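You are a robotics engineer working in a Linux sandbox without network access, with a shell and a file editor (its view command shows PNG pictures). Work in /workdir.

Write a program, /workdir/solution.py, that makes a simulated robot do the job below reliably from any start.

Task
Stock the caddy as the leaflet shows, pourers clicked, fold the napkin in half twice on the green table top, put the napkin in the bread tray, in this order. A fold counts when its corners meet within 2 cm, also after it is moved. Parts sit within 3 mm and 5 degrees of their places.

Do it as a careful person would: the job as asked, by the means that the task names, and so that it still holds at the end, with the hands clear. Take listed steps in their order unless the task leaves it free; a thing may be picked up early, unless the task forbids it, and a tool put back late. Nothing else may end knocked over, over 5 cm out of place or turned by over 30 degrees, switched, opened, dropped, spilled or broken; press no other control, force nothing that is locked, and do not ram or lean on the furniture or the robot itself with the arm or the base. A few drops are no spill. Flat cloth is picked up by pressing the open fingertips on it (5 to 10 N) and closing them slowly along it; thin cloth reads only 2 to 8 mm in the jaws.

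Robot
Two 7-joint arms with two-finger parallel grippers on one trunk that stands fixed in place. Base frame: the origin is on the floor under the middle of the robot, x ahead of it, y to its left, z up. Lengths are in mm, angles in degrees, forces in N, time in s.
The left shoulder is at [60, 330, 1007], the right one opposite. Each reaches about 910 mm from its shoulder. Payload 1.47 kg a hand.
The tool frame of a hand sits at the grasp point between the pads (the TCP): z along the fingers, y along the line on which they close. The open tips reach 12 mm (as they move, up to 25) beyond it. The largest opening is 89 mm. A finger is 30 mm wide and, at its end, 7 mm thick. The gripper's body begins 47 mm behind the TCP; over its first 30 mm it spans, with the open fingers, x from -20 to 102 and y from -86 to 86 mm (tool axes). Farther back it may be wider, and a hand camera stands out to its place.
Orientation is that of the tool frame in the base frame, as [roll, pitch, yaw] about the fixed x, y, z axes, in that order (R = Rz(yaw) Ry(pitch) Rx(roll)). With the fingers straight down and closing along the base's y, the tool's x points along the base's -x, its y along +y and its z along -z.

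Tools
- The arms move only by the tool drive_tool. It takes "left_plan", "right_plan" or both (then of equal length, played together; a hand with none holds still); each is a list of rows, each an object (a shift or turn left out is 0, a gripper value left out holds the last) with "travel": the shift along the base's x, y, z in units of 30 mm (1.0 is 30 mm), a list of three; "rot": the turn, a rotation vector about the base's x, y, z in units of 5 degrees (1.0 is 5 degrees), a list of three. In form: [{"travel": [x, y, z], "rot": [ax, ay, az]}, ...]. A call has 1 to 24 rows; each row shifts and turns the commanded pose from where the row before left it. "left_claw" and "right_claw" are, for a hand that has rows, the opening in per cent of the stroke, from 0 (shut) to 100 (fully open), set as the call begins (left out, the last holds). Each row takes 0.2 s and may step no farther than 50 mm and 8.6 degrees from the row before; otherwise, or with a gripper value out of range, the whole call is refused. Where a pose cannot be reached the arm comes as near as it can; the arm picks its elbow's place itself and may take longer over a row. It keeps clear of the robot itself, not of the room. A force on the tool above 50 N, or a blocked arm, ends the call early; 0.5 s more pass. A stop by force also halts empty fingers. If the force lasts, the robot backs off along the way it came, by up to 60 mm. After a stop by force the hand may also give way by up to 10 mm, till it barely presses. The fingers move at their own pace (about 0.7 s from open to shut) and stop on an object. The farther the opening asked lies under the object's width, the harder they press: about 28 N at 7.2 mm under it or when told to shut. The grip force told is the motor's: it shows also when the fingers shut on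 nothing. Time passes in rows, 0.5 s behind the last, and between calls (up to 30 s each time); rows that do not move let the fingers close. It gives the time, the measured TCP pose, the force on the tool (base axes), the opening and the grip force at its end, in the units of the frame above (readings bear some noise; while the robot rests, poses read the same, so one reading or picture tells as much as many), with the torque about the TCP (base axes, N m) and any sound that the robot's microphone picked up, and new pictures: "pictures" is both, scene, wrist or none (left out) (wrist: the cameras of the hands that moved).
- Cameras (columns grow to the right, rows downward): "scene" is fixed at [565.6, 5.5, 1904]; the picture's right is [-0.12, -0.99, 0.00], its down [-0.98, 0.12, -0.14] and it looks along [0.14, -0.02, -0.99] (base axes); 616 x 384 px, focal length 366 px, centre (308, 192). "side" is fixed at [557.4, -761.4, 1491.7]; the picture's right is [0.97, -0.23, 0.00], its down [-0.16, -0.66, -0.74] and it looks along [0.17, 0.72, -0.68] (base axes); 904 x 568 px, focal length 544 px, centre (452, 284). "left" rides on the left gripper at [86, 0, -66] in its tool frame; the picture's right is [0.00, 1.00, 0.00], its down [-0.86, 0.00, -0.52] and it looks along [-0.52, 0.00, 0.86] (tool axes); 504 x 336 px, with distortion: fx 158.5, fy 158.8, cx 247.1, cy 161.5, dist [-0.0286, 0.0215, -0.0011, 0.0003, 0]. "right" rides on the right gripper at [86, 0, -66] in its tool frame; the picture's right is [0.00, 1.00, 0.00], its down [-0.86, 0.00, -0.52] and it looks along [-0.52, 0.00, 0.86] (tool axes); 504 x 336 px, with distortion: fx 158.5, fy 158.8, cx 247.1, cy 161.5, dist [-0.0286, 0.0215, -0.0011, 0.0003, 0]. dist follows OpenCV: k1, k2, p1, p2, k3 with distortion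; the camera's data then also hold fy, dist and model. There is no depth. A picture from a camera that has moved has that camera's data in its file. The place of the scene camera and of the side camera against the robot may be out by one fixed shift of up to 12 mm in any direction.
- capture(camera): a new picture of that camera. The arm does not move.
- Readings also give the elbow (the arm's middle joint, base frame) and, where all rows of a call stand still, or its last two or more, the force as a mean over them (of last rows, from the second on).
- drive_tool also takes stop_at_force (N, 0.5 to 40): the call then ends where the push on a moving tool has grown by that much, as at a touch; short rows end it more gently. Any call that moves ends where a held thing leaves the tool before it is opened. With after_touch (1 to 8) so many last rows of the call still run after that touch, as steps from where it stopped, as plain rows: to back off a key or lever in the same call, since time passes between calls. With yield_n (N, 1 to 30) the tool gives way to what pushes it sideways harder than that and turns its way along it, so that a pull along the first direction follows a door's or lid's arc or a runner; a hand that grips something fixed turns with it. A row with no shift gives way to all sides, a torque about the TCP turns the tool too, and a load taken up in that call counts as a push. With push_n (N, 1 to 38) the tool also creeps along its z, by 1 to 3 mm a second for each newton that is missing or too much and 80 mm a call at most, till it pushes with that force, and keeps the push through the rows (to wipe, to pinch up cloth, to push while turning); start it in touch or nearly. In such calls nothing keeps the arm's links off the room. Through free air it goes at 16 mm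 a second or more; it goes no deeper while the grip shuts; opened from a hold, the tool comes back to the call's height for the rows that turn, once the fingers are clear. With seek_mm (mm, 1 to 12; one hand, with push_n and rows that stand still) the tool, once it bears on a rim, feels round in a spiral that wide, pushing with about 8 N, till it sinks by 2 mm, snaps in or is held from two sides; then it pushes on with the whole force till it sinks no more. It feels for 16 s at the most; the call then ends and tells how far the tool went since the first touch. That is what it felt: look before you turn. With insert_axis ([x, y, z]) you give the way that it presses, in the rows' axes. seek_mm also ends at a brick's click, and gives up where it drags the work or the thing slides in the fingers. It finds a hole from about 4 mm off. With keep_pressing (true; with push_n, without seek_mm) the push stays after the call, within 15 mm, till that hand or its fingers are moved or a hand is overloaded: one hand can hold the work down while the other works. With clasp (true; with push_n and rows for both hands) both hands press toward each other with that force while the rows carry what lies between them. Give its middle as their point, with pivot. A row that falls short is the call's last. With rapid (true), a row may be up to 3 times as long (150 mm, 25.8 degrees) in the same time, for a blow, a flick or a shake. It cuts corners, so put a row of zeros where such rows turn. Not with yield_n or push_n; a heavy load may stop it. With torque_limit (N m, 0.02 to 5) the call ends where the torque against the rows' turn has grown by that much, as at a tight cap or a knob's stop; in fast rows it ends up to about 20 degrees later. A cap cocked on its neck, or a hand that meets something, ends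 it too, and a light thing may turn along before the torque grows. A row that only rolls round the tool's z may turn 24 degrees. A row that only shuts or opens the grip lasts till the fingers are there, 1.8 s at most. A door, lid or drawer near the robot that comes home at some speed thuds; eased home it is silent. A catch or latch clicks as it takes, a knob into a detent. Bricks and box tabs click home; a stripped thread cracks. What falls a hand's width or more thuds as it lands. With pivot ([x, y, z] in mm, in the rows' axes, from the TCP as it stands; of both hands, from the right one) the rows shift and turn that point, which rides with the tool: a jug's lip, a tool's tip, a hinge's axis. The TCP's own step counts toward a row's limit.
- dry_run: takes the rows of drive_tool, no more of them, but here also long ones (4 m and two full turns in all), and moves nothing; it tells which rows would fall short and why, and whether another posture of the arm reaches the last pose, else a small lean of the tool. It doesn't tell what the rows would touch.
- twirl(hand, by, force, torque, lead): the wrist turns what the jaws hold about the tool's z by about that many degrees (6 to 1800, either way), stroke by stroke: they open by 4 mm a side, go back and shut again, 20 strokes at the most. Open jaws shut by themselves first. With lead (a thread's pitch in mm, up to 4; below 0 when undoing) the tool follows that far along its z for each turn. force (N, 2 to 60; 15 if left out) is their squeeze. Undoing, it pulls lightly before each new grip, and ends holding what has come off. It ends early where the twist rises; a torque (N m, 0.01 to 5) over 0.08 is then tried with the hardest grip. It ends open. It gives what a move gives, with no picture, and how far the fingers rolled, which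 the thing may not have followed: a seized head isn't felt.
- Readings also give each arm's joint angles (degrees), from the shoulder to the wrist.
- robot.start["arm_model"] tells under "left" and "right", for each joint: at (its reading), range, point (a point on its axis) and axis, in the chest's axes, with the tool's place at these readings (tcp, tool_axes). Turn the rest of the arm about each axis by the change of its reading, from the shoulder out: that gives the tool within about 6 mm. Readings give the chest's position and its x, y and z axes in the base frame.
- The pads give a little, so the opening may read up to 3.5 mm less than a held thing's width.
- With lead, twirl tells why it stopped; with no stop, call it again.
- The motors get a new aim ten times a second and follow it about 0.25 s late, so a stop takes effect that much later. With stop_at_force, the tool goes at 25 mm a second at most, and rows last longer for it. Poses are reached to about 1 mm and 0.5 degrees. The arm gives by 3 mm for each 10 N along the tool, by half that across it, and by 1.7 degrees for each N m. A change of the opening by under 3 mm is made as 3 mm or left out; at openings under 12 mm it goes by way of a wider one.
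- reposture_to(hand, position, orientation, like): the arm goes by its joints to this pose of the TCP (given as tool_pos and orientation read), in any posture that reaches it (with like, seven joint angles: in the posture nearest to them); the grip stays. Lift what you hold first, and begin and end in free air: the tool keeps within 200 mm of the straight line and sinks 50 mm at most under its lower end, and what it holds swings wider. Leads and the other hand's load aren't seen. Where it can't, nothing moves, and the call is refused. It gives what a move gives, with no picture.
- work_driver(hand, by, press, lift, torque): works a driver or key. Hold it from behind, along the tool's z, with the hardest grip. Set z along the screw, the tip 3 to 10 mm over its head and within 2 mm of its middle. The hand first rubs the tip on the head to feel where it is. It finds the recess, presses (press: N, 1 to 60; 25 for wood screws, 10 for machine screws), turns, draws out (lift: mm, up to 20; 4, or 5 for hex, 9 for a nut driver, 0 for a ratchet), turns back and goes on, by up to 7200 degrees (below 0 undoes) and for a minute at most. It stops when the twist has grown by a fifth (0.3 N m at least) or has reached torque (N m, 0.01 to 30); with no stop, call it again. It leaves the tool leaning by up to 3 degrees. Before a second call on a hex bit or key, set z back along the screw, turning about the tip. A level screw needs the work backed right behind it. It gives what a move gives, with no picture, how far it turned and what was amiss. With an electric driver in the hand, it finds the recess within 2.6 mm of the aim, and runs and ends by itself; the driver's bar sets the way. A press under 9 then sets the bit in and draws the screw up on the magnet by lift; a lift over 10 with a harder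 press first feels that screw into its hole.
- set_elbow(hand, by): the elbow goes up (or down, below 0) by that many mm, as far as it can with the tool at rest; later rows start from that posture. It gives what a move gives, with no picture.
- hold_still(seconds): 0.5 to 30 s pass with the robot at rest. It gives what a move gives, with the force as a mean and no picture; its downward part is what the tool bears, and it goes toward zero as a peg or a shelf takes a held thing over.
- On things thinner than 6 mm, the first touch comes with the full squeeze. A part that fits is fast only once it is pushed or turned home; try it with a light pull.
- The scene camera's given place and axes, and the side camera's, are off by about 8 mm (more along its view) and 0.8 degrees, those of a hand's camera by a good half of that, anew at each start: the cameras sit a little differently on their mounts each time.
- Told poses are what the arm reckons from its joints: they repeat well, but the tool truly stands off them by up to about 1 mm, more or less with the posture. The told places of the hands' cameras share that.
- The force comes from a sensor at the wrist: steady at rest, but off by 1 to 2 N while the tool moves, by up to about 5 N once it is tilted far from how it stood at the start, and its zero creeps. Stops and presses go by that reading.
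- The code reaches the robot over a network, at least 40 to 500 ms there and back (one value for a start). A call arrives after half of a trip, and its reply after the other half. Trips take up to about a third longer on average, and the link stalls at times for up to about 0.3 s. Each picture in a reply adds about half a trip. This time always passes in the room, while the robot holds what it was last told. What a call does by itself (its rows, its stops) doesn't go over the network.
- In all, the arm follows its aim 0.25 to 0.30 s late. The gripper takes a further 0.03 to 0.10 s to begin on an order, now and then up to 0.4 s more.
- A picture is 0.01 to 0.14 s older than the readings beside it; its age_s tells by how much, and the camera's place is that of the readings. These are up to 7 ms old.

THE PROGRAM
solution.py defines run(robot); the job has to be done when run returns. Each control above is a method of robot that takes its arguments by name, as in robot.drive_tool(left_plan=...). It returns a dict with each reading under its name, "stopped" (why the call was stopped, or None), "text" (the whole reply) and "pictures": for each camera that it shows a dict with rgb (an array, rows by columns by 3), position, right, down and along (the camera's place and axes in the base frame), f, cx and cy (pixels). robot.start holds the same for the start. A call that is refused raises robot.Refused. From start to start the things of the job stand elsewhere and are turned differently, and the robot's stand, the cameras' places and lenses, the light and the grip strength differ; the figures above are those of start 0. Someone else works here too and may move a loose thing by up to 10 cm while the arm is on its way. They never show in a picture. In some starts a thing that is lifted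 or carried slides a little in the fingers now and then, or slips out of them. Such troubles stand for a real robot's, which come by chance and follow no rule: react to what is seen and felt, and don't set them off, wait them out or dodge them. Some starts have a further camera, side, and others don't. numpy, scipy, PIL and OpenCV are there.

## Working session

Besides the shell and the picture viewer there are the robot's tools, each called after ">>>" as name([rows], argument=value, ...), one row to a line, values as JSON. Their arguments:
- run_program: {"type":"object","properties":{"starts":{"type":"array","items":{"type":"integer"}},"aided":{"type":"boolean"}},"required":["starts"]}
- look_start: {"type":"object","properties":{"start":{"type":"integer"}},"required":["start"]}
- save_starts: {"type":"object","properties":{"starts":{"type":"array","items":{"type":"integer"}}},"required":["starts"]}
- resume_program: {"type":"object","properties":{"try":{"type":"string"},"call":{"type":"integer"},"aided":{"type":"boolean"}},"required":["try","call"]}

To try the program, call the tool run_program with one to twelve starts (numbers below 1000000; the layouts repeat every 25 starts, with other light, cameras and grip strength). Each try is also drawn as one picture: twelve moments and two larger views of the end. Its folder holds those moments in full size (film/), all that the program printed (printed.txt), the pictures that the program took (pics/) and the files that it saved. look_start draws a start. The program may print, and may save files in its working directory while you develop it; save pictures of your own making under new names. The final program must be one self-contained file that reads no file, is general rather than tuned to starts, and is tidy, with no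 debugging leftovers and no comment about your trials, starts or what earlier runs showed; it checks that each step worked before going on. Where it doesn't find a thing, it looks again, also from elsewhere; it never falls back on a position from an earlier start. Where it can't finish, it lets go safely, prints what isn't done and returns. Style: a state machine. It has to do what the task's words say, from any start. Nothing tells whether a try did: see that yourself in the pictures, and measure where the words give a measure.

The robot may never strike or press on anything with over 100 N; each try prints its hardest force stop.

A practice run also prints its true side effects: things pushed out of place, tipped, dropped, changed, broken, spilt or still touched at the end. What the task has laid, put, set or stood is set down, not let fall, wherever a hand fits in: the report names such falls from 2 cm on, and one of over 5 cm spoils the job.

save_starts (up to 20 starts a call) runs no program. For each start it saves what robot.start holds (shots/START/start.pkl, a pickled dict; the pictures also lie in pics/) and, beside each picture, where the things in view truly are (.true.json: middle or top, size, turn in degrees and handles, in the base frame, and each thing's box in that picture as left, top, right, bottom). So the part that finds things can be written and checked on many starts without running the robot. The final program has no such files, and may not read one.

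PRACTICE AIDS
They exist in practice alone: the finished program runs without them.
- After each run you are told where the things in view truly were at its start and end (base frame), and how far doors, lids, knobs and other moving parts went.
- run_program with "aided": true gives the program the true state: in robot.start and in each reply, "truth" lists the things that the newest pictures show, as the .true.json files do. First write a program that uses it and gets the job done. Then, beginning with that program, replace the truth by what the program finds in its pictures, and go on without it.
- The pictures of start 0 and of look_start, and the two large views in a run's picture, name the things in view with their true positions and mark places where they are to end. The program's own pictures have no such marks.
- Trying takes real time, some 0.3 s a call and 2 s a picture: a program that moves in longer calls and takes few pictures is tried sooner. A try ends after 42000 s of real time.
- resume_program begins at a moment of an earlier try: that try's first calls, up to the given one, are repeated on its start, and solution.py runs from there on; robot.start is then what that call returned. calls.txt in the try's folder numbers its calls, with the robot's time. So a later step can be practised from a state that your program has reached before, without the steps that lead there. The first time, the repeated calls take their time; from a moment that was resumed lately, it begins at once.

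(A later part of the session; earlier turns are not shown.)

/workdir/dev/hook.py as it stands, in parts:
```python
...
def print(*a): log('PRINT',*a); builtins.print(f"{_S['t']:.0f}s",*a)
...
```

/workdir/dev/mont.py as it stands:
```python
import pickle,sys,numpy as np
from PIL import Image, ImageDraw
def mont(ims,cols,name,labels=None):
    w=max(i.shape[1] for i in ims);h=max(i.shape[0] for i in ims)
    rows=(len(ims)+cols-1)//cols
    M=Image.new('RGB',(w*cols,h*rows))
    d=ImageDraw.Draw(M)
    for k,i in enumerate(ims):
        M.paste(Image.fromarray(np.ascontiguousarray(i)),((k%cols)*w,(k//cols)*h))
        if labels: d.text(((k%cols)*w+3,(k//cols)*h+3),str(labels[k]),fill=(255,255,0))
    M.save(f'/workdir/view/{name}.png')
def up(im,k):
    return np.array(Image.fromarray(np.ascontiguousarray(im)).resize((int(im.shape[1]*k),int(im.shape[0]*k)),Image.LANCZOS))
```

>>> run_program(starts=[150,151,152,153,154,155,156,157,158,159,160,161], aided=false)

```text
start 150: the program ran to its end; ended at 615 s after 442 calls; force stops 0; side effects: none; picture: runs/028_start150/film.png
truly, at the start (base frame, mm): oil bottle middle [706.0, -123.0, 790.0], turned -102.0 degrees; number stand middle [679.0, -226.0, 800.0], turned -114.0 degrees; vinegar bottle middle [758.0, -397.0, 790.0], turned -83.0 degrees; salt shaker middle [623.0, -99.0, 772.0], turned -64.0 degrees; toothpick pot middle [645.0, -377.0, 767.0], turned -102.0 degrees; pepper shaker middle [618.0, -257.0, 772.0], turned -88.0 degrees; toothpick cover middle [543.0, -253.0, 756.0], turned -99.0 degrees; table number middle [658.0, -436.0, 769.0], turned -109.0 degrees; pourer middle [626.0, -168.0, 760.0], turned -90.0 degrees; pourer middle [554.0, -150.0, 760.0], turned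 -65.0 degrees; napkin middle [735.0, 99.0, 740.0], its own corners [[561.0, 279.0, 741.0], [559.0, -65.0, 741.0], [900.0, -73.0, 741.0], [903.0, 270.0, 741.0]], 100% lying open; green table top top [925.0, 100.0, 740.0], turned -90.0 degrees; bread tray top [760.0, 420.0, 746.0], turned -80.0 degrees
truly, at the end (base frame, mm): oil bottle middle [839.0, -165.0, 798.0], turned -138.0 degrees; number stand middle [839.0, -225.0, 808.0], turned -124.0 degrees; vinegar bottle middle [838.0, -286.0, 798.0], turned -60.0 degrees; salt shaker middle [777.0, -164.0, 780.0], turned -95.0 degrees; toothpick pot middle [778.0, -226.0, 775.0], turned -106.0 degrees; pepper shaker middle [778.0, -286.0, 780.0], turned -88.0 degrees; toothpick cover middle [778.0, -225.0, 792.0], turned -108.0 degrees; table number middle [839.0, -226.0, 879.0], turned -90.0 degrees; pourer middle [838.0, -286.0, 858.0], turned -78.0 degrees; pourer middle [839.0, -165.0, 858.0], turned -95.0 degrees; napkin middle [756.0, 421.0, 750.0], its own corners [[695.0, 324.0, 748.0], [695.0, 329.0, 749.0], [693.0, 330.0, 749.0], [700.0, 331.0, 747.0]], 26% lying open; green table top top [925.0, 100.0, 740.0], turned -90.0 degrees; bread tray top [760.0, 420.0, 746.0], turned -80.0 degrees; bread tray middle [760.0, 420.0, 757.0], turned -80.0 degrees
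The caddy is stocked, and the napkin lies folded in the bread tray.

start 151: the program ran to its end; ended at 581 s after 440 calls; force stops 0; side effects: none; picture: runs/028_start151/film.png
truly, at the start (base frame, mm): oil bottle middle [688.0, -119.0, 790.0], turned -58.0 degrees; number stand middle [693.0, -235.0, 800.0], turned -97.0 degrees; vinegar bottle middle [680.0, -325.0, 790.0], turned -113.0 degrees; salt shaker middle [600.0, -109.0, 772.0], turned -78.0 degrees; toothpick pot middle [682.0, -391.0, 767.0], turned -113.0 degrees; pepper shaker middle [609.0, -238.0, 772.0], turned -92.0 degrees; toothpick cover middle [543.0, -265.0, 756.0], turned -79.0 degrees; table number middle [591.0, -366.0, 769.0], turned -98.0 degrees; pourer middle [532.0, -54.0, 760.0], turned -73.0 degrees; pourer middle [606.0, -174.0, 760.0], turned -69.0 degrees; napkin middle [735.0, 99.0, 740.0], its own corners [[561.0, 279.0, 741.0], [559.0, -65.0, 741.0], [900.0, -73.0, 741.0], [903.0, 270.0, 741.0]], 100% lying open; green table top top [925.0, 100.0, 740.0], turned -90.0 degrees; bread tray top [699.0, 458.0, 746.0], turned -95.0 degrees; cruet caddy middle [810.0, -225.0, 751.0], turned -90.0 degrees
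truly, at the end (base frame, mm): oil bottle middle [839.0, -165.0, 798.0], turned -94.0 degrees; number stand middle [838.0, -225.0, 808.0], turned -105.0 degrees; vinegar bottle middle [839.0, -285.0, 798.0], turned -96.0 degrees; salt shaker middle [777.0, -166.0, 780.0], turned -109.0 degrees; toothpick pot middle [777.0, -226.0, 775.0], turned -116.0 degrees; pepper shaker middle [777.0, -286.0, 780.0], turned -92.0 degrees; toothpick cover middle [777.0, -226.0, 792.0], turned -87.0 degrees; table number middle [838.0, -225.0, 879.0], turned -90.0 degrees; pourer middle [839.0, -165.0, 858.0], turned -129.0 degrees; pourer middle [839.0, -285.0, 858.0], turned 40.0 degrees; napkin middle [698.0, 456.0, 750.0], its own corners [[613.0, 382.0, 747.0], [616.0, 385.0, 749.0], [616.0, 386.0, 750.0], [613.0, 384.0, 747.0]], 27% lying open; green table top top [925.0, 100.0, 740.0], turned -90.0 degrees; bread tray top [699.0, 458.0, 746.0], turned -95.0 degrees; bread tray middle [699.0, 458.0, 757.0], turned -95.0 degrees
The caddy is stocked, and the napkin lies folded in the bread tray.

start 152: the program ran to its end; ended at 633 s after 444 calls; force stops 0; side effects: none; picture: runs/028_start152/film.png
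truly, at the start (base frame, mm): oil bottle middle [684.0, -150.0, 790.0], turned -110.0 degrees; number stand middle [689.0, -235.0, 800.0], turned -101.0 degrees; vinegar bottle middle [701.0, -313.0, 790.0], turned -85.0 degrees; salt shaker middle [605.0, -158.0, 772.0], turned -121.0 degrees; toothpick pot middle [629.0, -294.0, 767.0], turned -70.0 degrees; pepper shaker middle [616.0, -231.0, 772.0], turned -91.0 degrees; toothpick cover middle [547.0, -262.0, 756.0], turned -81.0 degrees; table number middle [580.0, -384.0, 769.0], turned -102.0 degrees; pourer middle [551.0, -112.0, 760.0], turned -89.0 degrees; pourer middle [530.0, -165.0, 760.0], turned -88.0 degrees; napkin middle [735.0, 99.0, 740.0], its own corners [[561.0, 279.0, 741.0], [559.0, -65.0, 741.0], [900.0, -73.0, 741.0], [903.0, 270.0, 741.0]], 100% lying open; green table top top [925.0, 100.0, 740.0], turned -90.0 degrees; bread tray top [758.0, 450.0, 746.0], turned -61.0 degrees; cruet caddy middle [810.0, -225.0, 751.0], turned -90.0 degrees
truly, at the end (base frame, mm): oil bottle middle [840.0, -166.0, 798.0], turned -144.0 degrees; number stand middle [839.0, -226.0, 808.0], turned -110.0 degrees; vinegar bottle middle [839.0, -285.0, 798.0], turned -68.0 degrees; salt shaker middle [778.0, -166.0, 780.0], turned -136.0 degrees; toothpick pot middle [779.0, -226.0, 775.0], turned -103.0 degrees; pepper shaker middle [778.0, -286.0, 780.0], turned -92.0 degrees; toothpick cover middle [779.0, -226.0, 792.0], turned -88.0 degrees; table number middle [839.0, -226.0, 879.0], turned -89.0 degrees; pourer middle [840.0, -166.0, 858.0], turned -139.0 degrees; pourer middle [838.0, -285.0, 858.0], turned -80.0 degrees; napkin middle [761.0, 458.0, 749.0], its own corners [[727.0,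 345.0, 748.0], [729.0, 349.0, 749.0], [725.0, 355.0, 750.0], [731.0, 351.0, 747.0]], 27% lying open; green table top top [925.0, 100.0, 740.0], turned -90.0 degrees; bread tray top [758.0, 450.0, 746.0], turned -61.0 degrees; bread tray middle [758.0, 450.0, 757.0], turned -61.0 degrees
The caddy is stocked, and the napkin lies folded in the bread tray.

start 153: the program ran to its end; ended at 620 s after 453 calls; force stops 0; side effects: none; picture: runs/028_start153/film.png
truly, at the start (base frame, mm): oil bottle middle [683.0, -133.0, 790.0], turned -88.0 degrees; number stand middle [682.0, -261.0, 800.0], turned -76.0 degrees; vinegar bottle middle [764.0, -376.0, 790.0], turned -102.0 degrees; salt shaker middle [625.0, -149.0, 772.0], turned -98.0 degrees; toothpick pot middle [671.0, -358.0, 767.0], turned -83.0 degrees; pepper shaker middle [613.0, -246.0, 772.0], turned -96.0 degrees; toothpick cover middle [543.0, -240.0, 756.0], turned -103.0 degrees; table number middle [596.0, -400.0, 769.0], turned -79.0 degrees; pourer middle [627.0, -92.0, 760.0], turned -118.0 degrees; pourer middle [544.0, -128.0, 760.0], turned -58.0 degrees; napkin middle [735.0, 99.0, 740.0], its own corners [[561.0, 279.0, 741.0], [559.0, -65.0, 741.0], [900.0, -73.0, 741.0], [903.0, 270.0, 741.0]], 100% lying open; green table top top [925.0, 100.0, 740.0], turned -90.0 degrees; bread tray top [765.0, 440.0, 746.0], turned -75.0 degrees
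truly, at the end (base frame, mm): oil bottle middle [838.0, -164.0, 798.0], turned -123.0 degrees; number stand middle [838.0, -224.0, 808.0], turned -82.0 degrees; vinegar bottle middle [839.0, -284.0, 798.0], turned -81.0 degrees; salt shaker middle [777.0, -165.0, 780.0], turned -126.0 degrees; toothpick pot middle [776.0, -224.0, 775.0], turned -89.0 degrees; pepper shaker middle [777.0, -285.0, 780.0], turned -96.0 degrees; toothpick cover middle [776.0, -224.0, 792.0], turned -114.0 degrees; table number middle [837.0, -225.0, 879.0], turned -90.0 degrees; pourer middle [839.0, -284.0, 858.0], turned -21.0 degrees; pourer middle [838.0, -164.0, 858.0], turned -106.0 degrees; napkin middle [765.0, 444.0, 752.0], its own corners [[713.0, 343.0, 748.0], [714.0, 346.0, 749.0], [713.0, 346.0, 750.0], [716.0, 349.0, 747.0]], 24% lying open; green table top top [925.0, 100.0, 740.0], turned -90.0 degrees; bread tray top [765.0, 440.0, 746.0], turned -75.0 degrees; bread tray middle [765.0, 440.0, 757.0], turned -75.0 degrees
The caddy is stocked, and the napkin lies folded in the bread tray.

start 154: the program ran to its end; ended at 800 s after 484 calls; force stops 0; side effects: none; picture: runs/028_start154/film.png
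truly, at the start (base frame, mm): oil bottle middle [675.0, -139.0, 790.0], turned -67.0 degrees; number stand middle [704.0, -211.0, 800.0], turned -106.0 degrees; vinegar bottle middle [691.0, -348.0, 790.0], turned -100.0 degrees; salt shaker middle [609.0, -137.0, 772.0], turned -83.0 degrees; toothpick pot middle [621.0, -260.0, 767.0], turned -106.0 degrees; pepper shaker middle [678.0, -285.0, 772.0], turned -95.0 degrees; toothpick cover middle [545.0, -236.0, 756.0], turned -103.0 degrees; table number middle [552.0, -400.0, 769.0], turned -77.0 degrees; pourer middle [526.0, -97.0, 760.0], turned -83.0 degrees; pourer middle [546.0, -164.0, 760.0], turned -88.0 degrees; napkin middle [735.0, 99.0, 740.0], its own corners [[561.0, 279.0, 741.0], [559.0, -65.0, 741.0], [900.0, -73.0, 741.0], [903.0, 270.0, 741.0]], 100% lying open; green table top top [925.0, 100.0, 740.0], turned -90.0 degrees; bread tray top [721.0, 447.0, 746.0], turned -98.0 degrees
truly, at the end (base frame, mm): oil bottle middle [839.0, -163.0, 798.0], turned -101.0 degrees; number stand middle [839.0, -224.0, 808.0], turned -116.0 degrees; vinegar bottle middle [840.0, -284.0, 798.0], turned -31.0 degrees; salt shaker middle [777.0, -164.0, 780.0], turned -113.0 degrees; toothpick pot middle [778.0, -224.0, 775.0], turned -122.0 degrees; pepper shaker middle [778.0, -284.0, 780.0], turned -91.0 degrees; toothpick cover middle [779.0, -224.0, 792.0], turned -112.0 degrees; table number middle [838.0, -224.0, 879.0], turned -90.0 degrees; pourer middle [840.0, -284.0, 858.0], turned -88.0 degrees; pourer middle [839.0, -163.0, 858.0], turned -134.0 degrees; napkin middle [715.0, 441.0, 750.0], its own corners [[627.0, 372.0, 748.0], [630.0, 376.0, 749.0], [629.0, 379.0, 750.0], [630.0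, 378.0, 747.0]], 26% lying open; green table top top [925.0, 100.0, 740.0], turned -90.0 degrees; bread tray top [721.0, 447.0, 746.0], turned -98.0 degrees; bread tray middle [721.0, 447.0, 757.0], turned -98.0 degrees
The caddy is stocked, and the napkin lies folded in the bread tray.

start 155: the program ran to its end; ended at 811 s after 578 calls; force stops 0; side effects: none; picture: runs/028_start155/film.png
truly, at the start (base frame, mm): oil bottle middle [689.0, -120.0, 790.0], turned -99.0 degrees; number stand middle [696.0, -189.0, 800.0], turned -60.0 degrees; vinegar bottle middle [741.0, -389.0, 790.0], turned -87.0 degrees; salt shaker middle [604.0, -99.0, 772.0], turned -99.0 degrees; toothpick pot middle [635.0, -391.0, 767.0], turned -84.0 degrees; pepper shaker middle [622.0, -223.0, 772.0], turned -94.0 degrees; toothpick cover middle [611.0, -289.0, 756.0], turned -111.0 degrees; table number middle [562.0, -402.0, 769.0], turned -117.0 degrees; pourer middle [547.0, -144.0, 760.0], turned -106.0 degrees; pourer middle [602.0, -173.0, 760.0], turned -99.0 degrees; napkin middle [735.0, 99.0, 740.0], its own corners [[561.0, 279.0, 741.0], [559.0, -65.0, 741.0], [900.0, -73.0, 741.0], [903.0, 270.0, 741.0]], 100% lying open; green table top top [925.0, 100.0, 740.0], turned -90.0 degrees; bread tray top [751.0, 496.0, 746.0], turned -60.0 degrees; cruet caddy middle [810.0, -225.0, 751.0], turned -90.0 degrees
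truly, at the end (base frame, mm): oil bottle middle [838.0, -166.0, 798.0], turned -134.0 degrees; number stand middle [838.0, -226.0, 808.0], turned -72.0 degrees; vinegar bottle middle [838.0, -286.0, 798.0], turned -61.0 degrees; salt shaker middle [777.0, -167.0, 780.0], turned -130.0 degrees; toothpick pot middle [777.0, -226.0, 775.0], turned -85.0 degrees; pepper shaker middle [777.0, -287.0, 780.0], turned -96.0 degrees; toothpick cover middle [777.0, -227.0, 792.0], turned -115.0 degrees; table number middle [838.0, -227.0, 879.0], turned -89.0 degrees; pourer middle [838.0, -166.0, 858.0], turned -143.0 degrees; pourer middle [838.0, -286.0, 858.0], turned -176.0 degrees; napkin middle [753.0, 502.0, 750.0], its own corners [[726.0, 389.0, 748.0], [727.0, 394.0, 749.0], [722.0, 394.0, 750.0], [726.0, 396.0, 747.0]], 27% lying open; green table top top [925.0, 100.0, 740.0], turned -90.0 degrees; bread tray top [751.0, 496.0, 746.0], turned -60.0 degrees; bread tray middle [751.0, 496.0, 757.0], turned -60.0 degrees
The caddy is stocked, and the napkin lies folded in the bread tray.

start 156: the program ran to its end; ended at 651 s after 498 calls; force stops 0; side effects: none; picture: runs/028_start156/film.png
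truly, at the start (base frame, mm): oil bottle middle [675.0, -168.0, 790.0], turned -110.0 degrees; number stand middle [693.0, -234.0, 800.0], turned -87.0 degrees; vinegar bottle middle [683.0, -303.0, 790.0], turned -126.0 degrees; salt shaker middle [605.0, -148.0, 772.0], turned -107.0 degrees; toothpick pot middle [674.0, -369.0, 767.0], turned -85.0 degrees; pepper shaker middle [609.0, -225.0, 772.0], turned -90.0 degrees; toothpick cover middle [598.0, -297.0, 756.0], turned -83.0 degrees; table number middle [660.0, -442.0, 769.0], turned -125.0 degrees; pourer middle [536.0, -131.0, 760.0], turned -65.0 degrees; pourer middle [669.0, -103.0, 760.0], turned -117.0 degrees; napkin middle [735.0, 99.0, 740.0], its own corners [[561.0, 279.0, 741.0], [559.0, -65.0, 741.0], [900.0, -73.0, 741.0], [903.0, 270.0, 741.0]], 100% lying open; green table top top [925.0, 100.0, 740.0], turned -90.0 degrees; bread tray top [697.0, 468.0, 746.0], turned -57.0 degrees; cruet caddy middle [810.0, -225.0, 751.0], turned -90.0 degrees
truly, at the end (base frame, mm): oil bottle middle [839.0, -164.0, 798.0], turned -141.0 degrees; number stand middle [837.0, -224.0, 808.0], turned -96.0 degrees; vinegar bottle middle [838.0, -285.0, 798.0], turned -108.0 degrees; salt shaker middle [778.0, -164.0, 780.0], turned -125.0 degrees; toothpick pot middle [777.0, -224.0, 775.0], turned -90.0 degrees; pepper shaker middle [777.0, -284.0, 780.0], turned -98.0 degrees; toothpick cover middle [778.0, -224.0, 792.0], turned -87.0 degrees; table number middle [838.0, -224.0, 879.0], turned -90.0 degrees; pourer middle [838.0, -285.0, 858.0], turned -54.0 degrees; pourer middle [839.0, -164.0, 858.0], turned -164.0 degrees; napkin middle [697.0, 460.0, 750.0], its own corners [[589.0,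 488.0, 748.0], [591.0, 486.0, 749.0], [590.0, 490.0, 752.0], [594.0, 487.0, 747.0]], 27% lying open; green table top top [925.0, 100.0, 740.0], turned -90.0 degrees; bread tray top [697.0, 468.0, 746.0], turned -57.0 degrees; bread tray middle [697.0, 468.0, 757.0], turned -57.0 degrees
The oil bottle has slid in the jaws.
The caddy is stocked, and the napkin lies folded in the bread tray.

start 157: the program ran to its end; ended at 674 s after 444 calls; force stops 0; side effects: none; picture: runs/028_start157/film.png
truly, at the start (base frame, mm): oil bottle middle [693.0, -120.0, 790.0], turned -74.0 degrees; number stand middle [675.0, -200.0, 800.0], turned -77.0 degrees; vinegar bottle middle [770.0, -376.0, 790.0], turned -105.0 degrees; salt shaker middle [623.0, -131.0, 772.0], turned -104.0 degrees; toothpick pot middle [634.0, -377.0, 767.0], turned -91.0 degrees; pepper shaker middle [709.0, -285.0, 772.0], turned -106.0 degrees; toothpick cover middle [625.0, -313.0, 756.0], turned -63.0 degrees; table number middle [569.0, -405.0, 769.0], turned -92.0 degrees; pourer middle [527.0, -85.0, 760.0], turned -101.0 degrees; pourer middle [579.0, -225.0, 760.0], turned -83.0 degrees; napkin middle [735.0, 99.0, 740.0], its own corners [[561.0, 279.0, 741.0], [559.0, -65.0, 741.0], [900.0, -73.0, 741.0], [903.0, 270.0, 741.0]], 100% lying open; green table top top [925.0, 100.0, 740.0], turned -90.0 degrees; bread tray top [748.0, 453.0, 746.0], turned -122.0 degrees
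truly, at the end (base frame, mm): oil bottle middle [838.0, -166.0, 798.0], turned -110.0 degrees; number stand middle [838.0, -225.0, 808.0], turned -88.0 degrees; vinegar bottle middle [838.0, -284.0, 798.0], turned -83.0 degrees; salt shaker middle [778.0, -166.0, 780.0], turned -132.0 degrees; toothpick pot middle [777.0, -226.0, 775.0], turned -95.0 degrees; pepper shaker middle [776.0, -285.0, 780.0], turned -100.0 degrees; toothpick cover middle [776.0, -226.0, 792.0], turned -67.0 degrees; table number middle [837.0, -225.0, 879.0], turned -90.0 degrees; pourer middle [838.0, -284.0, 858.0], turned -103.0 degrees; pourer middle [838.0, -166.0, 858.0], turned -126.0 degrees; napkin middle [735.0, 456.0, 750.0], its own corners [[627.0, 425.0, 747.0], [629.0, 426.0, 758.0], [628.0, 437.0, 761.0], [642.0, 435.0, 747.0]], 27% lying open; green table top top [925.0, 100.0, 740.0], turned -90.0 degrees; bread tray top [748.0, 453.0, 746.0], turned -122.0 degrees; bread tray middle [748.0, 453.0, 757.0], turned -122.0 degrees
The caddy is stocked, and the napkin lies folded in the bread tray.

start 158: the program ran to its end; ended at 671 s after 446 calls; force stops 0; side effects: none; picture: runs/028_start158/film.png
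truly, at the start (base frame, mm): oil bottle middle [701.0, -128.0, 790.0], turned -67.0 degrees; number stand middle [706.0, -209.0, 800.0], turned -123.0 degrees; vinegar bottle middle [694.0, -297.0, 790.0], turned -63.0 degrees; salt shaker middle [610.0, -98.0, 772.0], turned -101.0 degrees; toothpick pot middle [705.0, -415.0, 767.0], turned -119.0 degrees; pepper shaker middle [635.0, -216.0, 772.0], turned -80.0 degrees; toothpick cover middle [558.0, -262.0, 756.0], turned -69.0 degrees; table number middle [596.0, -332.0, 769.0], turned -78.0 degrees; pourer middle [627.0, -158.0, 760.0], turned -99.0 degrees; pourer middle [575.0, -158.0, 760.0], turned -92.0 degrees; napkin middle [735.0, 99.0, 740.0], its own corners [[561.0, 279.0, 741.0], [559.0, -65.0, 741.0], [900.0, -73.0, 741.0], [903.0, 270.0, 741.0]], 100% lying open; green table top top [925.0, 100.0, 740.0], turned -90.0 degrees; bread tray top [702.0, 464.0, 746.0], turned -59.0 degrees; cruet caddy middle [810.0, -225.0, 751.0], turned -90.0 degrees
truly, at the end (base frame, mm): oil bottle middle [838.0, -164.0, 798.0], turned -101.0 degrees; number stand middle [838.0, -224.0, 808.0], turned -134.0 degrees; vinegar bottle middle [839.0, -284.0, 798.0], turned -48.0 degrees; salt shaker middle [777.0, -165.0, 780.0], turned -133.0 degrees; toothpick pot middle [777.0, -225.0, 775.0], turned -122.0 degrees; pepper shaker middle [776.0, -284.0, 780.0], turned -82.0 degrees; toothpick cover middle [777.0, -224.0, 792.0], turned -77.0 degrees; table number middle [839.0, -224.0, 879.0], turned -90.0 degrees; pourer middle [839.0, -284.0, 858.0], turned 7.0 degrees; pourer middle [838.0, -164.0, 858.0], turned -132.0 degrees; napkin middle [704.0, 458.0, 753.0], its own corners [[594.0, 485.0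, 748.0], [596.0, 484.0, 749.0], [598.0, 486.0, 750.0], [602.0, 484.0, 747.0]], 24% lying open; green table top top [925.0, 100.0, 740.0], turned -90.0 degrees; bread tray top [702.0, 464.0, 746.0], turned -59.0 degrees; bread tray middle [702.0, 464.0, 757.0], turned -59.0 degrees
The caddy is stocked, and the napkin lies folded in the bread tray.

start 159: the program ran to its end; ended at 808 s after 593 calls; force stops 0; side effects: none; picture: runs/028_start159/film.png
truly, at the start (base frame, mm): oil bottle middle [677.0, -164.0, 790.0], turned -106.0 degrees; number stand middle [694.0, -274.0, 800.0], turned -79.0 degrees; vinegar bottle middle [767.0, -370.0, 790.0], turned -77.0 degrees; salt shaker middle [612.0, -141.0, 772.0], turned -99.0 degrees; toothpick pot middle [630.0, -248.0, 767.0], turned -99.0 degrees; pepper shaker middle [696.0, -355.0, 772.0], turned -82.0 degrees; toothpick cover middle [629.0, -332.0, 756.0], turned -96.0 degrees; table number middle [575.0, -419.0, 769.0], turned -93.0 degrees; pourer middle [538.0, -122.0, 760.0], turned -71.0 degrees; pourer middle [571.0, -288.0, 760.0], turned -107.0 degrees; napkin middle [735.0, 99.0, 740.0], its own corners [[561.0, 279.0, 741.0], [559.0, -65.0, 741.0], [900.0, -73.0, 741.0], [903.0, 270.0, 741.0]], 100% lying open; green table top top [925.0, 100.0, 740.0], turned -90.0 degrees; bread tray top [761.0, 437.0, 746.0], turned -90.0 degrees; cruet caddy middle [810.0, -225.0, 751.0], turned -90.0 degrees
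truly, at the end (base frame, mm): oil bottle middle [838.0, -164.0, 798.0], turned -138.0 degrees; number stand middle [838.0, -224.0, 808.0], turned -79.0 degrees; vinegar bottle middle [838.0, -285.0, 798.0], turned -55.0 degrees; salt shaker middle [778.0, -164.0, 780.0], turned -127.0 degrees; toothpick pot middle [776.0, -224.0, 775.0], turned -116.0 degrees; pepper shaker middle [778.0, -285.0, 780.0], turned -102.0 degrees; toothpick cover middle [776.0, -224.0, 792.0], turned -96.0 degrees; table number middle [839.0, -224.0, 879.0], turned -90.0 degrees; pourer middle [838.0, -285.0, 858.0], turned -88.0 degrees; pourer middle [838.0, -164.0, 858.0], turned -138.0 degrees; napkin middle [763.0, 436.0, 750.0], its own corners [[683.0, 357.0, 748.0], [689.0, 358.0, 749.0], [685.0, 360.0, 749.0], [687.0, 361.0, 747.0]], 25% lying open; green table top top [925.0, 100.0, 740.0], turned -90.0 degrees; bread tray top [761.0, 437.0, 746.0], turned -90.0 degrees; bread tray middle [761.0, 437.0, 757.0], turned -90.0 degrees
The number stand has slid in the jaws.
The table number is not where it was.
The pepper shaker has to be moved aside.
The vinegar bottle has slid in the jaws.
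The caddy is stocked, and the napkin lies folded in the bread tray.

start 160: the program ran to its end; ended at 743 s after 512 calls; force stops 0; side effects: none; picture: runs/028_start160/film.png
truly, at the start (base frame, mm): oil bottle middle [704.0, -147.0, 790.0], turned -105.0 degrees; number stand middle [694.0, -216.0, 800.0], turned -94.0 degrees; vinegar bottle middle [686.0, -330.0, 790.0], turned -77.0 degrees; salt shaker middle [599.0, -95.0, 772.0], turned -77.0 degrees; toothpick pot middle [736.0, -406.0, 767.0], turned -81.0 degrees; pepper shaker middle [626.0, -204.0, 772.0], turned -115.0 degrees; toothpick cover middle [536.0, -270.0, 756.0], turned -80.0 degrees; table number middle [586.0, -377.0, 769.0], turned -59.0 degrees; pourer middle [540.0, -77.0, 760.0], turned -75.0 degrees; pourer middle [624.0, -270.0, 760.0], turned -121.0 degrees; napkin middle [735.0, 99.0, 740.0], its own corners [[561.0, 279.0, 741.0], [559.0, -65.0, 741.0], [900.0, -73.0, 741.0], [903.0, 270.0, 741.0]], 100% lying open; green table top top [925.0, 100.0, 740.0], turned -90.0 degrees; bread tray top [658.0, 450.0, 746.0], turned -102.0 degrees; cruet caddy middle [810.0, -225.0, 751.0], turned -90.0 degrees
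truly, at the end (base frame, mm): oil bottle middle [838.0, -164.0, 798.0], turned -137.0 degrees; number stand middle [837.0, -225.0, 808.0], turned -102.0 degrees; vinegar bottle middle [838.0, -286.0, 798.0], turned -58.0 degrees; salt shaker middle [778.0, -166.0, 780.0], turned -110.0 degrees; toothpick pot middle [778.0, -225.0, 775.0], turned -83.0 degrees; pepper shaker middle [778.0, -285.0, 780.0], turned -118.0 degrees; toothpick cover middle [779.0, -225.0, 792.0], turned -87.0 degrees; table number middle [838.0, -225.0, 879.0], turned -90.0 degrees; pourer middle [838.0, -164.0, 858.0], turned -139.0 degrees; pourer middle [838.0, -286.0, 858.0], turned -114.0 degrees; napkin middle [657.0, 442.0, 750.0], its own corners [[567.0, 387.0, 750.0], [563.0, 391.0, 756.0], [559.0, 399.0, 755.0], [577.0, 404.0, 747.0]], 27% lying open; green table top top [925.0, 100.0, 740.0], turned -90.0 degrees; bread tray top [658.0, 450.0, 746.0], turned -102.0 degrees; bread tray middle [658.0, 450.0, 757.0], turned -102.0 degrees
The number stand has left the jaws.
The salt shaker has slid in the jaws.
The caddy is stocked, and the napkin lies folded in the bread tray.

start 161: the program ran to its end; ended at 673 s after 429 calls; force stops 0; side effects: none; picture: runs/028_start161/film.png
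truly, at the start (base frame, mm): oil bottle middle [690.0, -159.0, 790.0], turned -90.0 degrees; number stand middle [699.0, -227.0, 800.0], turned -63.0 degrees; vinegar bottle middle [693.0, -313.0, 790.0], turned -90.0 degrees; salt shaker middle [631.0, -151.0, 772.0], turned -102.0 degrees; toothpick pot middle [631.0, -311.0, 767.0], turned -120.0 degrees; pepper shaker middle [626.0, -239.0, 772.0], turned -87.0 degrees; toothpick cover middle [552.0, -262.0, 756.0], turned -89.0 degrees; table number middle [550.0, -330.0, 769.0], turned -80.0 degrees; pourer middle [620.0, -89.0, 760.0], turned -96.0 degrees; pourer middle [562.0, -108.0, 760.0], turned -123.0 degrees; napkin middle [735.0, 99.0, 740.0], its own corners [[561.0, 279.0, 741.0], [559.0, -65.0, 741.0], [900.0, -73.0, 741.0], [903.0, 270.0, 741.0]], 100% lying open; green table top top [925.0, 100.0, 740.0], turned -90.0 degrees; bread tray top [729.0, 456.0, 746.0], turned -66.0 degrees; cruet caddy middle [810.0, -225.0, 751.0], turned -90.0 degrees
truly, at the end (base frame, mm): oil bottle middle [839.0, -165.0, 798.0], turned -123.0 degrees; number stand middle [839.0, -225.0, 808.0], turned -72.0 degrees; vinegar bottle middle [838.0, -286.0, 798.0], turned -73.0 degrees; salt shaker middle [777.0, -164.0, 780.0], turned -119.0 degrees; toothpick pot middle [778.0, -226.0, 775.0], turned -132.0 degrees; pepper shaker middle [778.0, -286.0, 780.0], turned -87.0 degrees; toothpick cover middle [779.0, -226.0, 792.0], turned -99.0 degrees; table number middle [839.0, -225.0, 879.0], turned -89.0 degrees; pourer middle [838.0, -286.0, 858.0], turned -63.0 degrees; pourer middle [839.0, -165.0, 858.0], turned -162.0 degrees; napkin middle [729.0, 462.0, 749.0], its own corners [[687.0, 352.0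, 748.0], [689.0, 357.0, 749.0], [687.0, 362.0, 750.0], [689.0, 357.0, 747.0]], 27% lying open; green table top top [925.0, 100.0, 740.0], turned -90.0 degrees; bread tray top [729.0, 456.0, 746.0], turned -66.0 degrees; bread tray middle [729.0, 456.0, 757.0], turned -66.0 degrees
The caddy is stocked, and the napkin lies folded in the bread tray.
```

```bash
cd /workdir; cat > dev/corners.py <<'E'
import numpy as np,itertools,sys
C={150:([[695,324,748],[695,329,749],[693,330,749],[700,331,747]],(760,420,-80),(756,421)),
151:([[613,382,747],[616,385,749],[616,386,750],[613,384,747]],(699,458,-95),(698,456)),
152:([[727,345,748],[729,349,749],[725,355,750],[731,351,747]],(758,450,-61),(761,458)),
153:([[713,343,748],[714,346,749],[713,346,750],[716,349,747]],(765,440,-75),(765,444)),
154:([[627,372,748],[630,376,749],[629,379,750],[630,378,747]],(721,447,-98),(715,441)),
155:([[726,389,748],[727,394,749],[722,394,750],[726,396,747]],(751,496,-60),(753,502)),
156:([[589,488,748],[591,486,749],[590,490,752],[594,487,747]],(697,468,-57),(697,460)),
157:([[627,425,747],[629,426,758],[628,437,761],[642,435,747]],(748,453,-122),(735,456)),
158:([[594,485,748],[596,484,749],[598,486,750],[602,484,747]],(702,464,-59),(704,458)),
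159:([[683,357,748],[689,358,749],[685,360,749],[687,361,747]],(761,437,-90),(763,436)),
160:([[567,387,750],[563,391,756],[559,399,755],[577,404,747]],(658,450,-102),(657,442)),
161:([[687,352,748],[689,357,749],[687,362,750],[689,357,747]],(729,456,-66),(729,462))}
for k,(c,t,m) in C.items():
    c=np.array(c,float); a=np.radians((t[2]+15+45)%90-45-15); R=np.array([[np.cos(a),-np.sin(a)],[np.sin(a),np.cos(a)]])
    print(k,'max %.1f'%max(np.linalg.norm(a-b) for a,b in itertools.combinations(c,2)),'frame',round(np.degrees(a)),np.round((c[:,:2]-t[:2])@R).astype(int).tolist(),'mid',np.round((np.array(m)-t[:2])@R))
E
python3 dev/corners.py; ls runs/028_start160 runs/028_start160/pics | tail -30; tail -32 runs/028_start160/calls.txt | cut -c1-200
```

```text
150 max 8.7 frame 10 [[-81, -83], [-80, -78], [-82, -77], [-75, -77]] mid [-4.  2.]
151 max 5.8 frame -5 [[-79, -83], [-76, -80], [-76, -79], [-79, -81]] mid [-1. -2.]
152 max 10.4 frame 29 [[-78, -77], [-74, -74], [-75, -67], [-72, -73]] mid [7. 6.]
153 max 6.8 frame 15 [[-75, -80], [-74, -78], [-75, -77], [-71, -75]] mid [1. 4.]
154 max 7.5 frame -8 [[-83, -87], [-80, -83], [-82, -80], [-81, -81]] mid [-5. -7.]
155 max 7.1 frame -60 [[80, -75], [76, -72], [74, -76], [74, -72]] mid [-4.  5.]
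156 max 7.1 frame -57 [[-76, -80], [-73, -79], [-77, -78], [-72, -76]] mid [ 7. -4.]
157 max 19.9 frame -32 [[-88, -88], [-87, -86], [-93, -77], [-80, -71]] mid [-13.  -4.]
158 max 8.1 frame -59 [[-74, -82], [-72, -81], [-72, -78], [-69, -75]] mid [ 6. -1.]
159 max 6.2 frame 0 [[-78, -80], [-72, -79], [-76, -77], [-74, -76]] mid [ 2. -1.]
160 max 21.1 frame -12 [[-76, -81], [-81, -77], [-86, -70], [-70, -62]] mid [ 1. -8.]
161 max 10.2 frame 24 [[-81, -78], [-77, -74], [-77, -69], [-77, -74]] mid [2. 5.]
473_left.json
473_left.png
475_right.json
475_right.png
482_left.json
482_left.png
493_left.json
493_left.png
500_left.json
500_left.png
502_right.json
502_right.png
505_left.json
505_left.png
507_right.json
507_right.png
511_left.json
511_left.png
513_right.json
513_right.png
520_left.json
520_left.png
530_left.json
530_left.png
541_left.json
541_left.png
544_left.json
544_left.png
561_left.json
561_left.png
481 680.7 s drive_tool
482 680.9 s capture
483 684.3 s drive_tool
484 686.2 s drive_tool
485 687.3 s drive_tool
486 688.4 s drive_tool
487 689.3 s drive_tool
488 691.2 s drive_tool
489 692.7 s drive_tool
490 695.5 s reposture_to
491 697.4 s drive_tool
492 697.5 s capture
493 698.8 s drive_tool
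494 701.5 s drive_tool
495 701.7 s capture
496 705.1 s reposture_to
497 707.4 s drive_tool
498 708.7 s drive_tool
499 709.8 s drive_tool
500 712.9 s drive_tool
501 717.6 s drive_tool
502 718.7 s drive_tool
503 724.0 s drive_tool
504 725.3 s drive_tool
505 726.4 s drive_tool
506 727.9 s drive_tool
507 733.0 s drive_tool
508 734.7 s drive_tool
509 737.2 s reposture_to
510 740.1 s drive_tool
511 740.3 s capture
512 742.3 s drive_tool
```

```bash
cd /workdir; cat dev/m2.py; python3 - <<'E'
import cv2,glob,numpy as np
rows=[]
for s in (157,160,151):
    f=sorted(glob.glob(f'runs/028_start{s}/pics/*_left.png'))
    ims=[cv2.imread(x) for x in (f[-4],f[-3],f[-1])]
    rows.append(np.hstack([cv2.resize(i[20:280,120:420],None,fx=1.8,fy=1.8,interpolation=cv2.INTER_CUBIC) for i in ims]))
cv2.imwrite('view/a.png',np.vstack(rows))
E
ls runs/028_start160/film
```

```text
import sys,glob; sys.path.insert(0,'/workdir/dev')
import cv2,numpy as np
from mont import *
ims=[];tt=[]
for run,idx in eval(sys.argv[1]):
    P=sorted(glob.glob(f'/workdir/runs/{run}/pics/*.png'))
    for i in idx:
        ims.append(cv2.imread(P[i])[...,::-1]); tt.append(f'{run} {i} {P[i].split("/")[-1]}')
mont(ims,3,'a',tt)
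00_0s.png
01_26s.png
02_64s.png
03_92s.png
04_131s.png
05_167s.png
06_233s.png
07_307s.png
08_424s.png
09_523s.png
10_684s.png
11_743s.png
```

View /workdir/view/a.png

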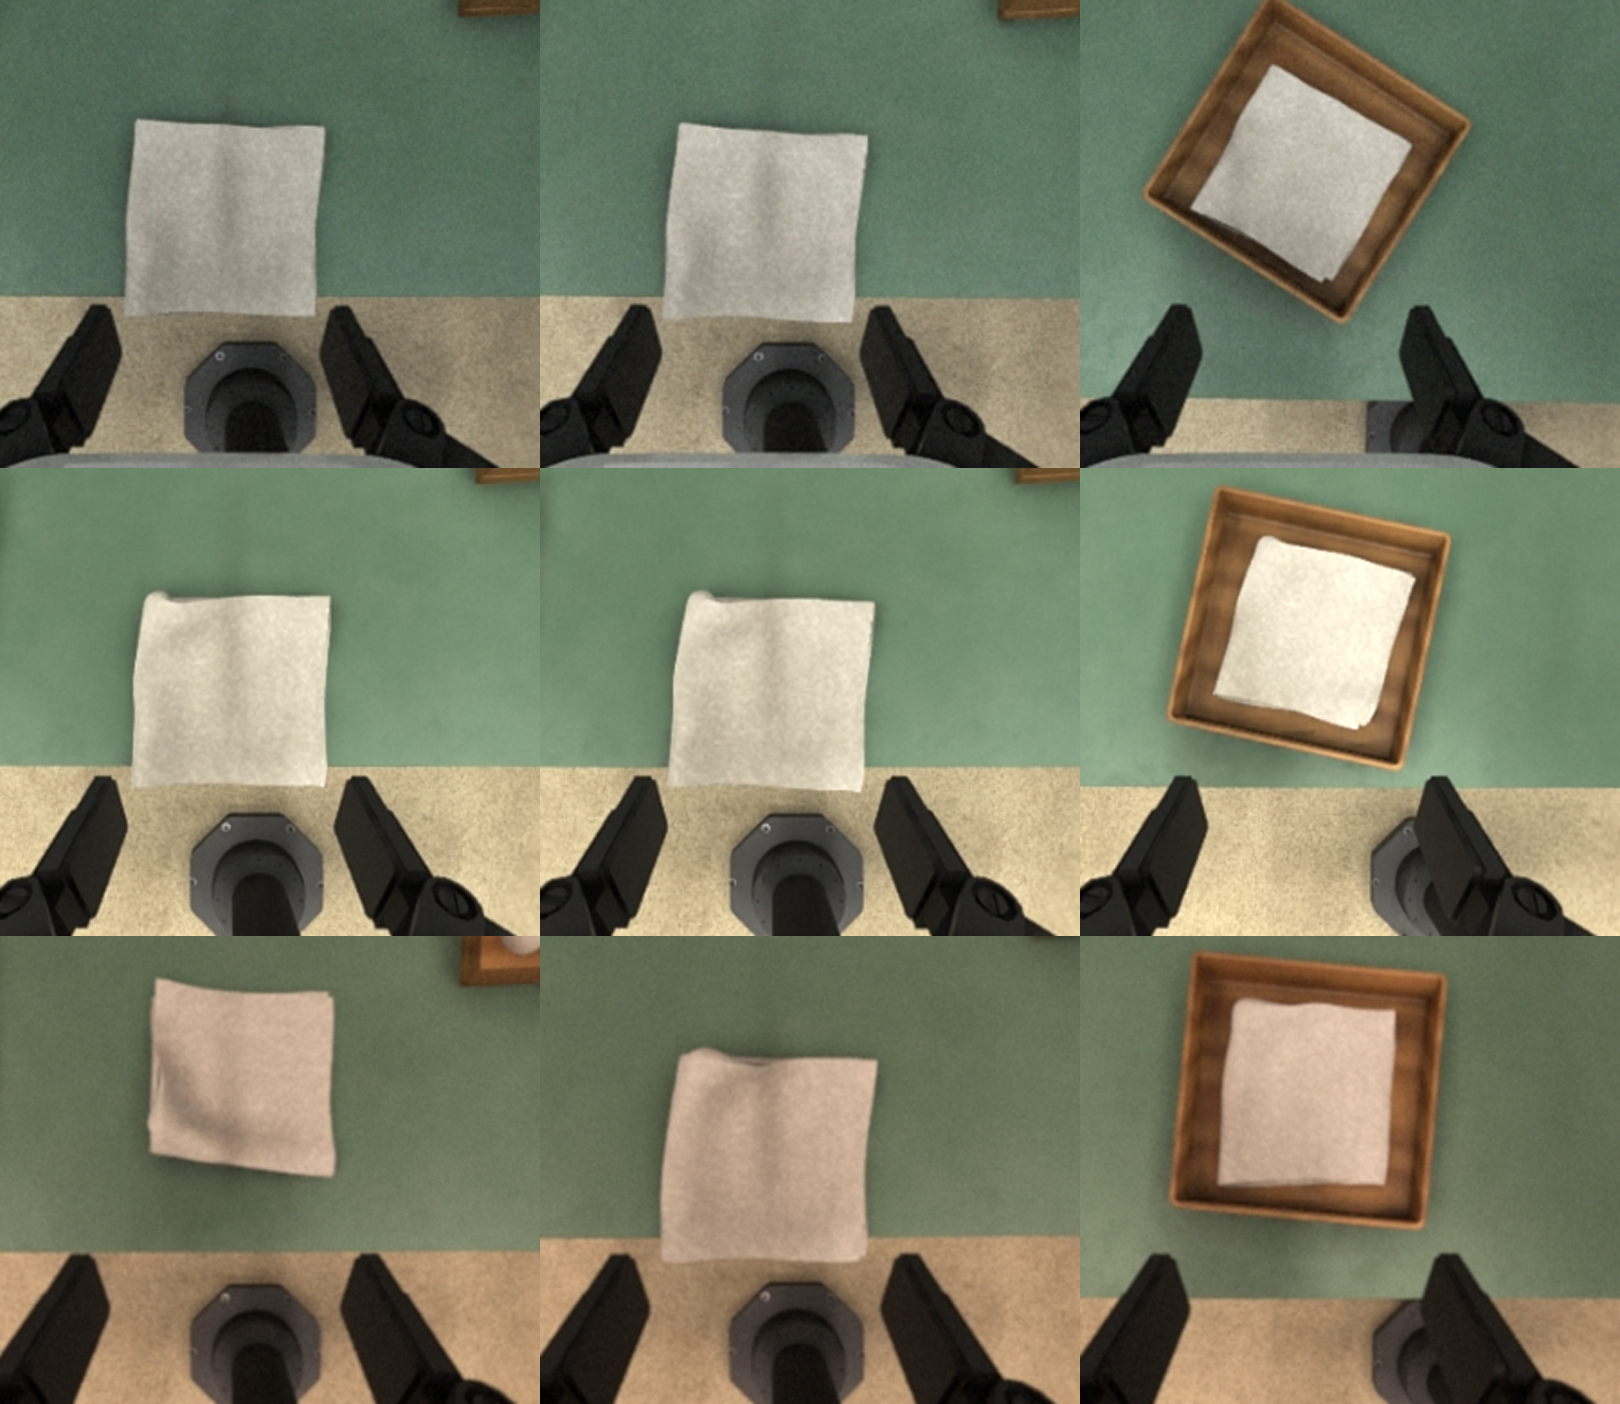

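```bash
cd /workdir; ls -t dev | head -40; ls runs/024_start118; grep -l "resume\|robot.start" dev/*.py | head; cat runs/024_start118/log.txt | cut -c1-230 | tail -40
```

```text
corners.py
src_clean_b
clean_b.py
f15.py
f11.py
f14.py
f9.py
f13.py
src_ctx7
f12.py
f10.py
hook.py
_t.py
tip_test.py
f5.py
f8.py
f7.py
f6.py
f4.py
f3.py
f2.py
src_before_fallen
f1.py
fal.py
m2.py
clean_a.py
_fold.py
lay.py
v.py
mkfold.py
gaps.py
rel.py
smoke.py
only_napkin.py
variants.py
keep_on.py
slidetest.py
slideset.py
dups.py
pick.py
calls.txt
film
film.png
pics
printed.txt
solution.py
dev/_t.py
dev/base.py
dev/clean_a.py
dev/clean_b.py
dev/e2.py
dev/e3.py
dev/e4.py
dev/hook.py
dev/mkfold.py
dev/tip_test.pycat: runs/024_start118/log.txt: No such file or directory
```

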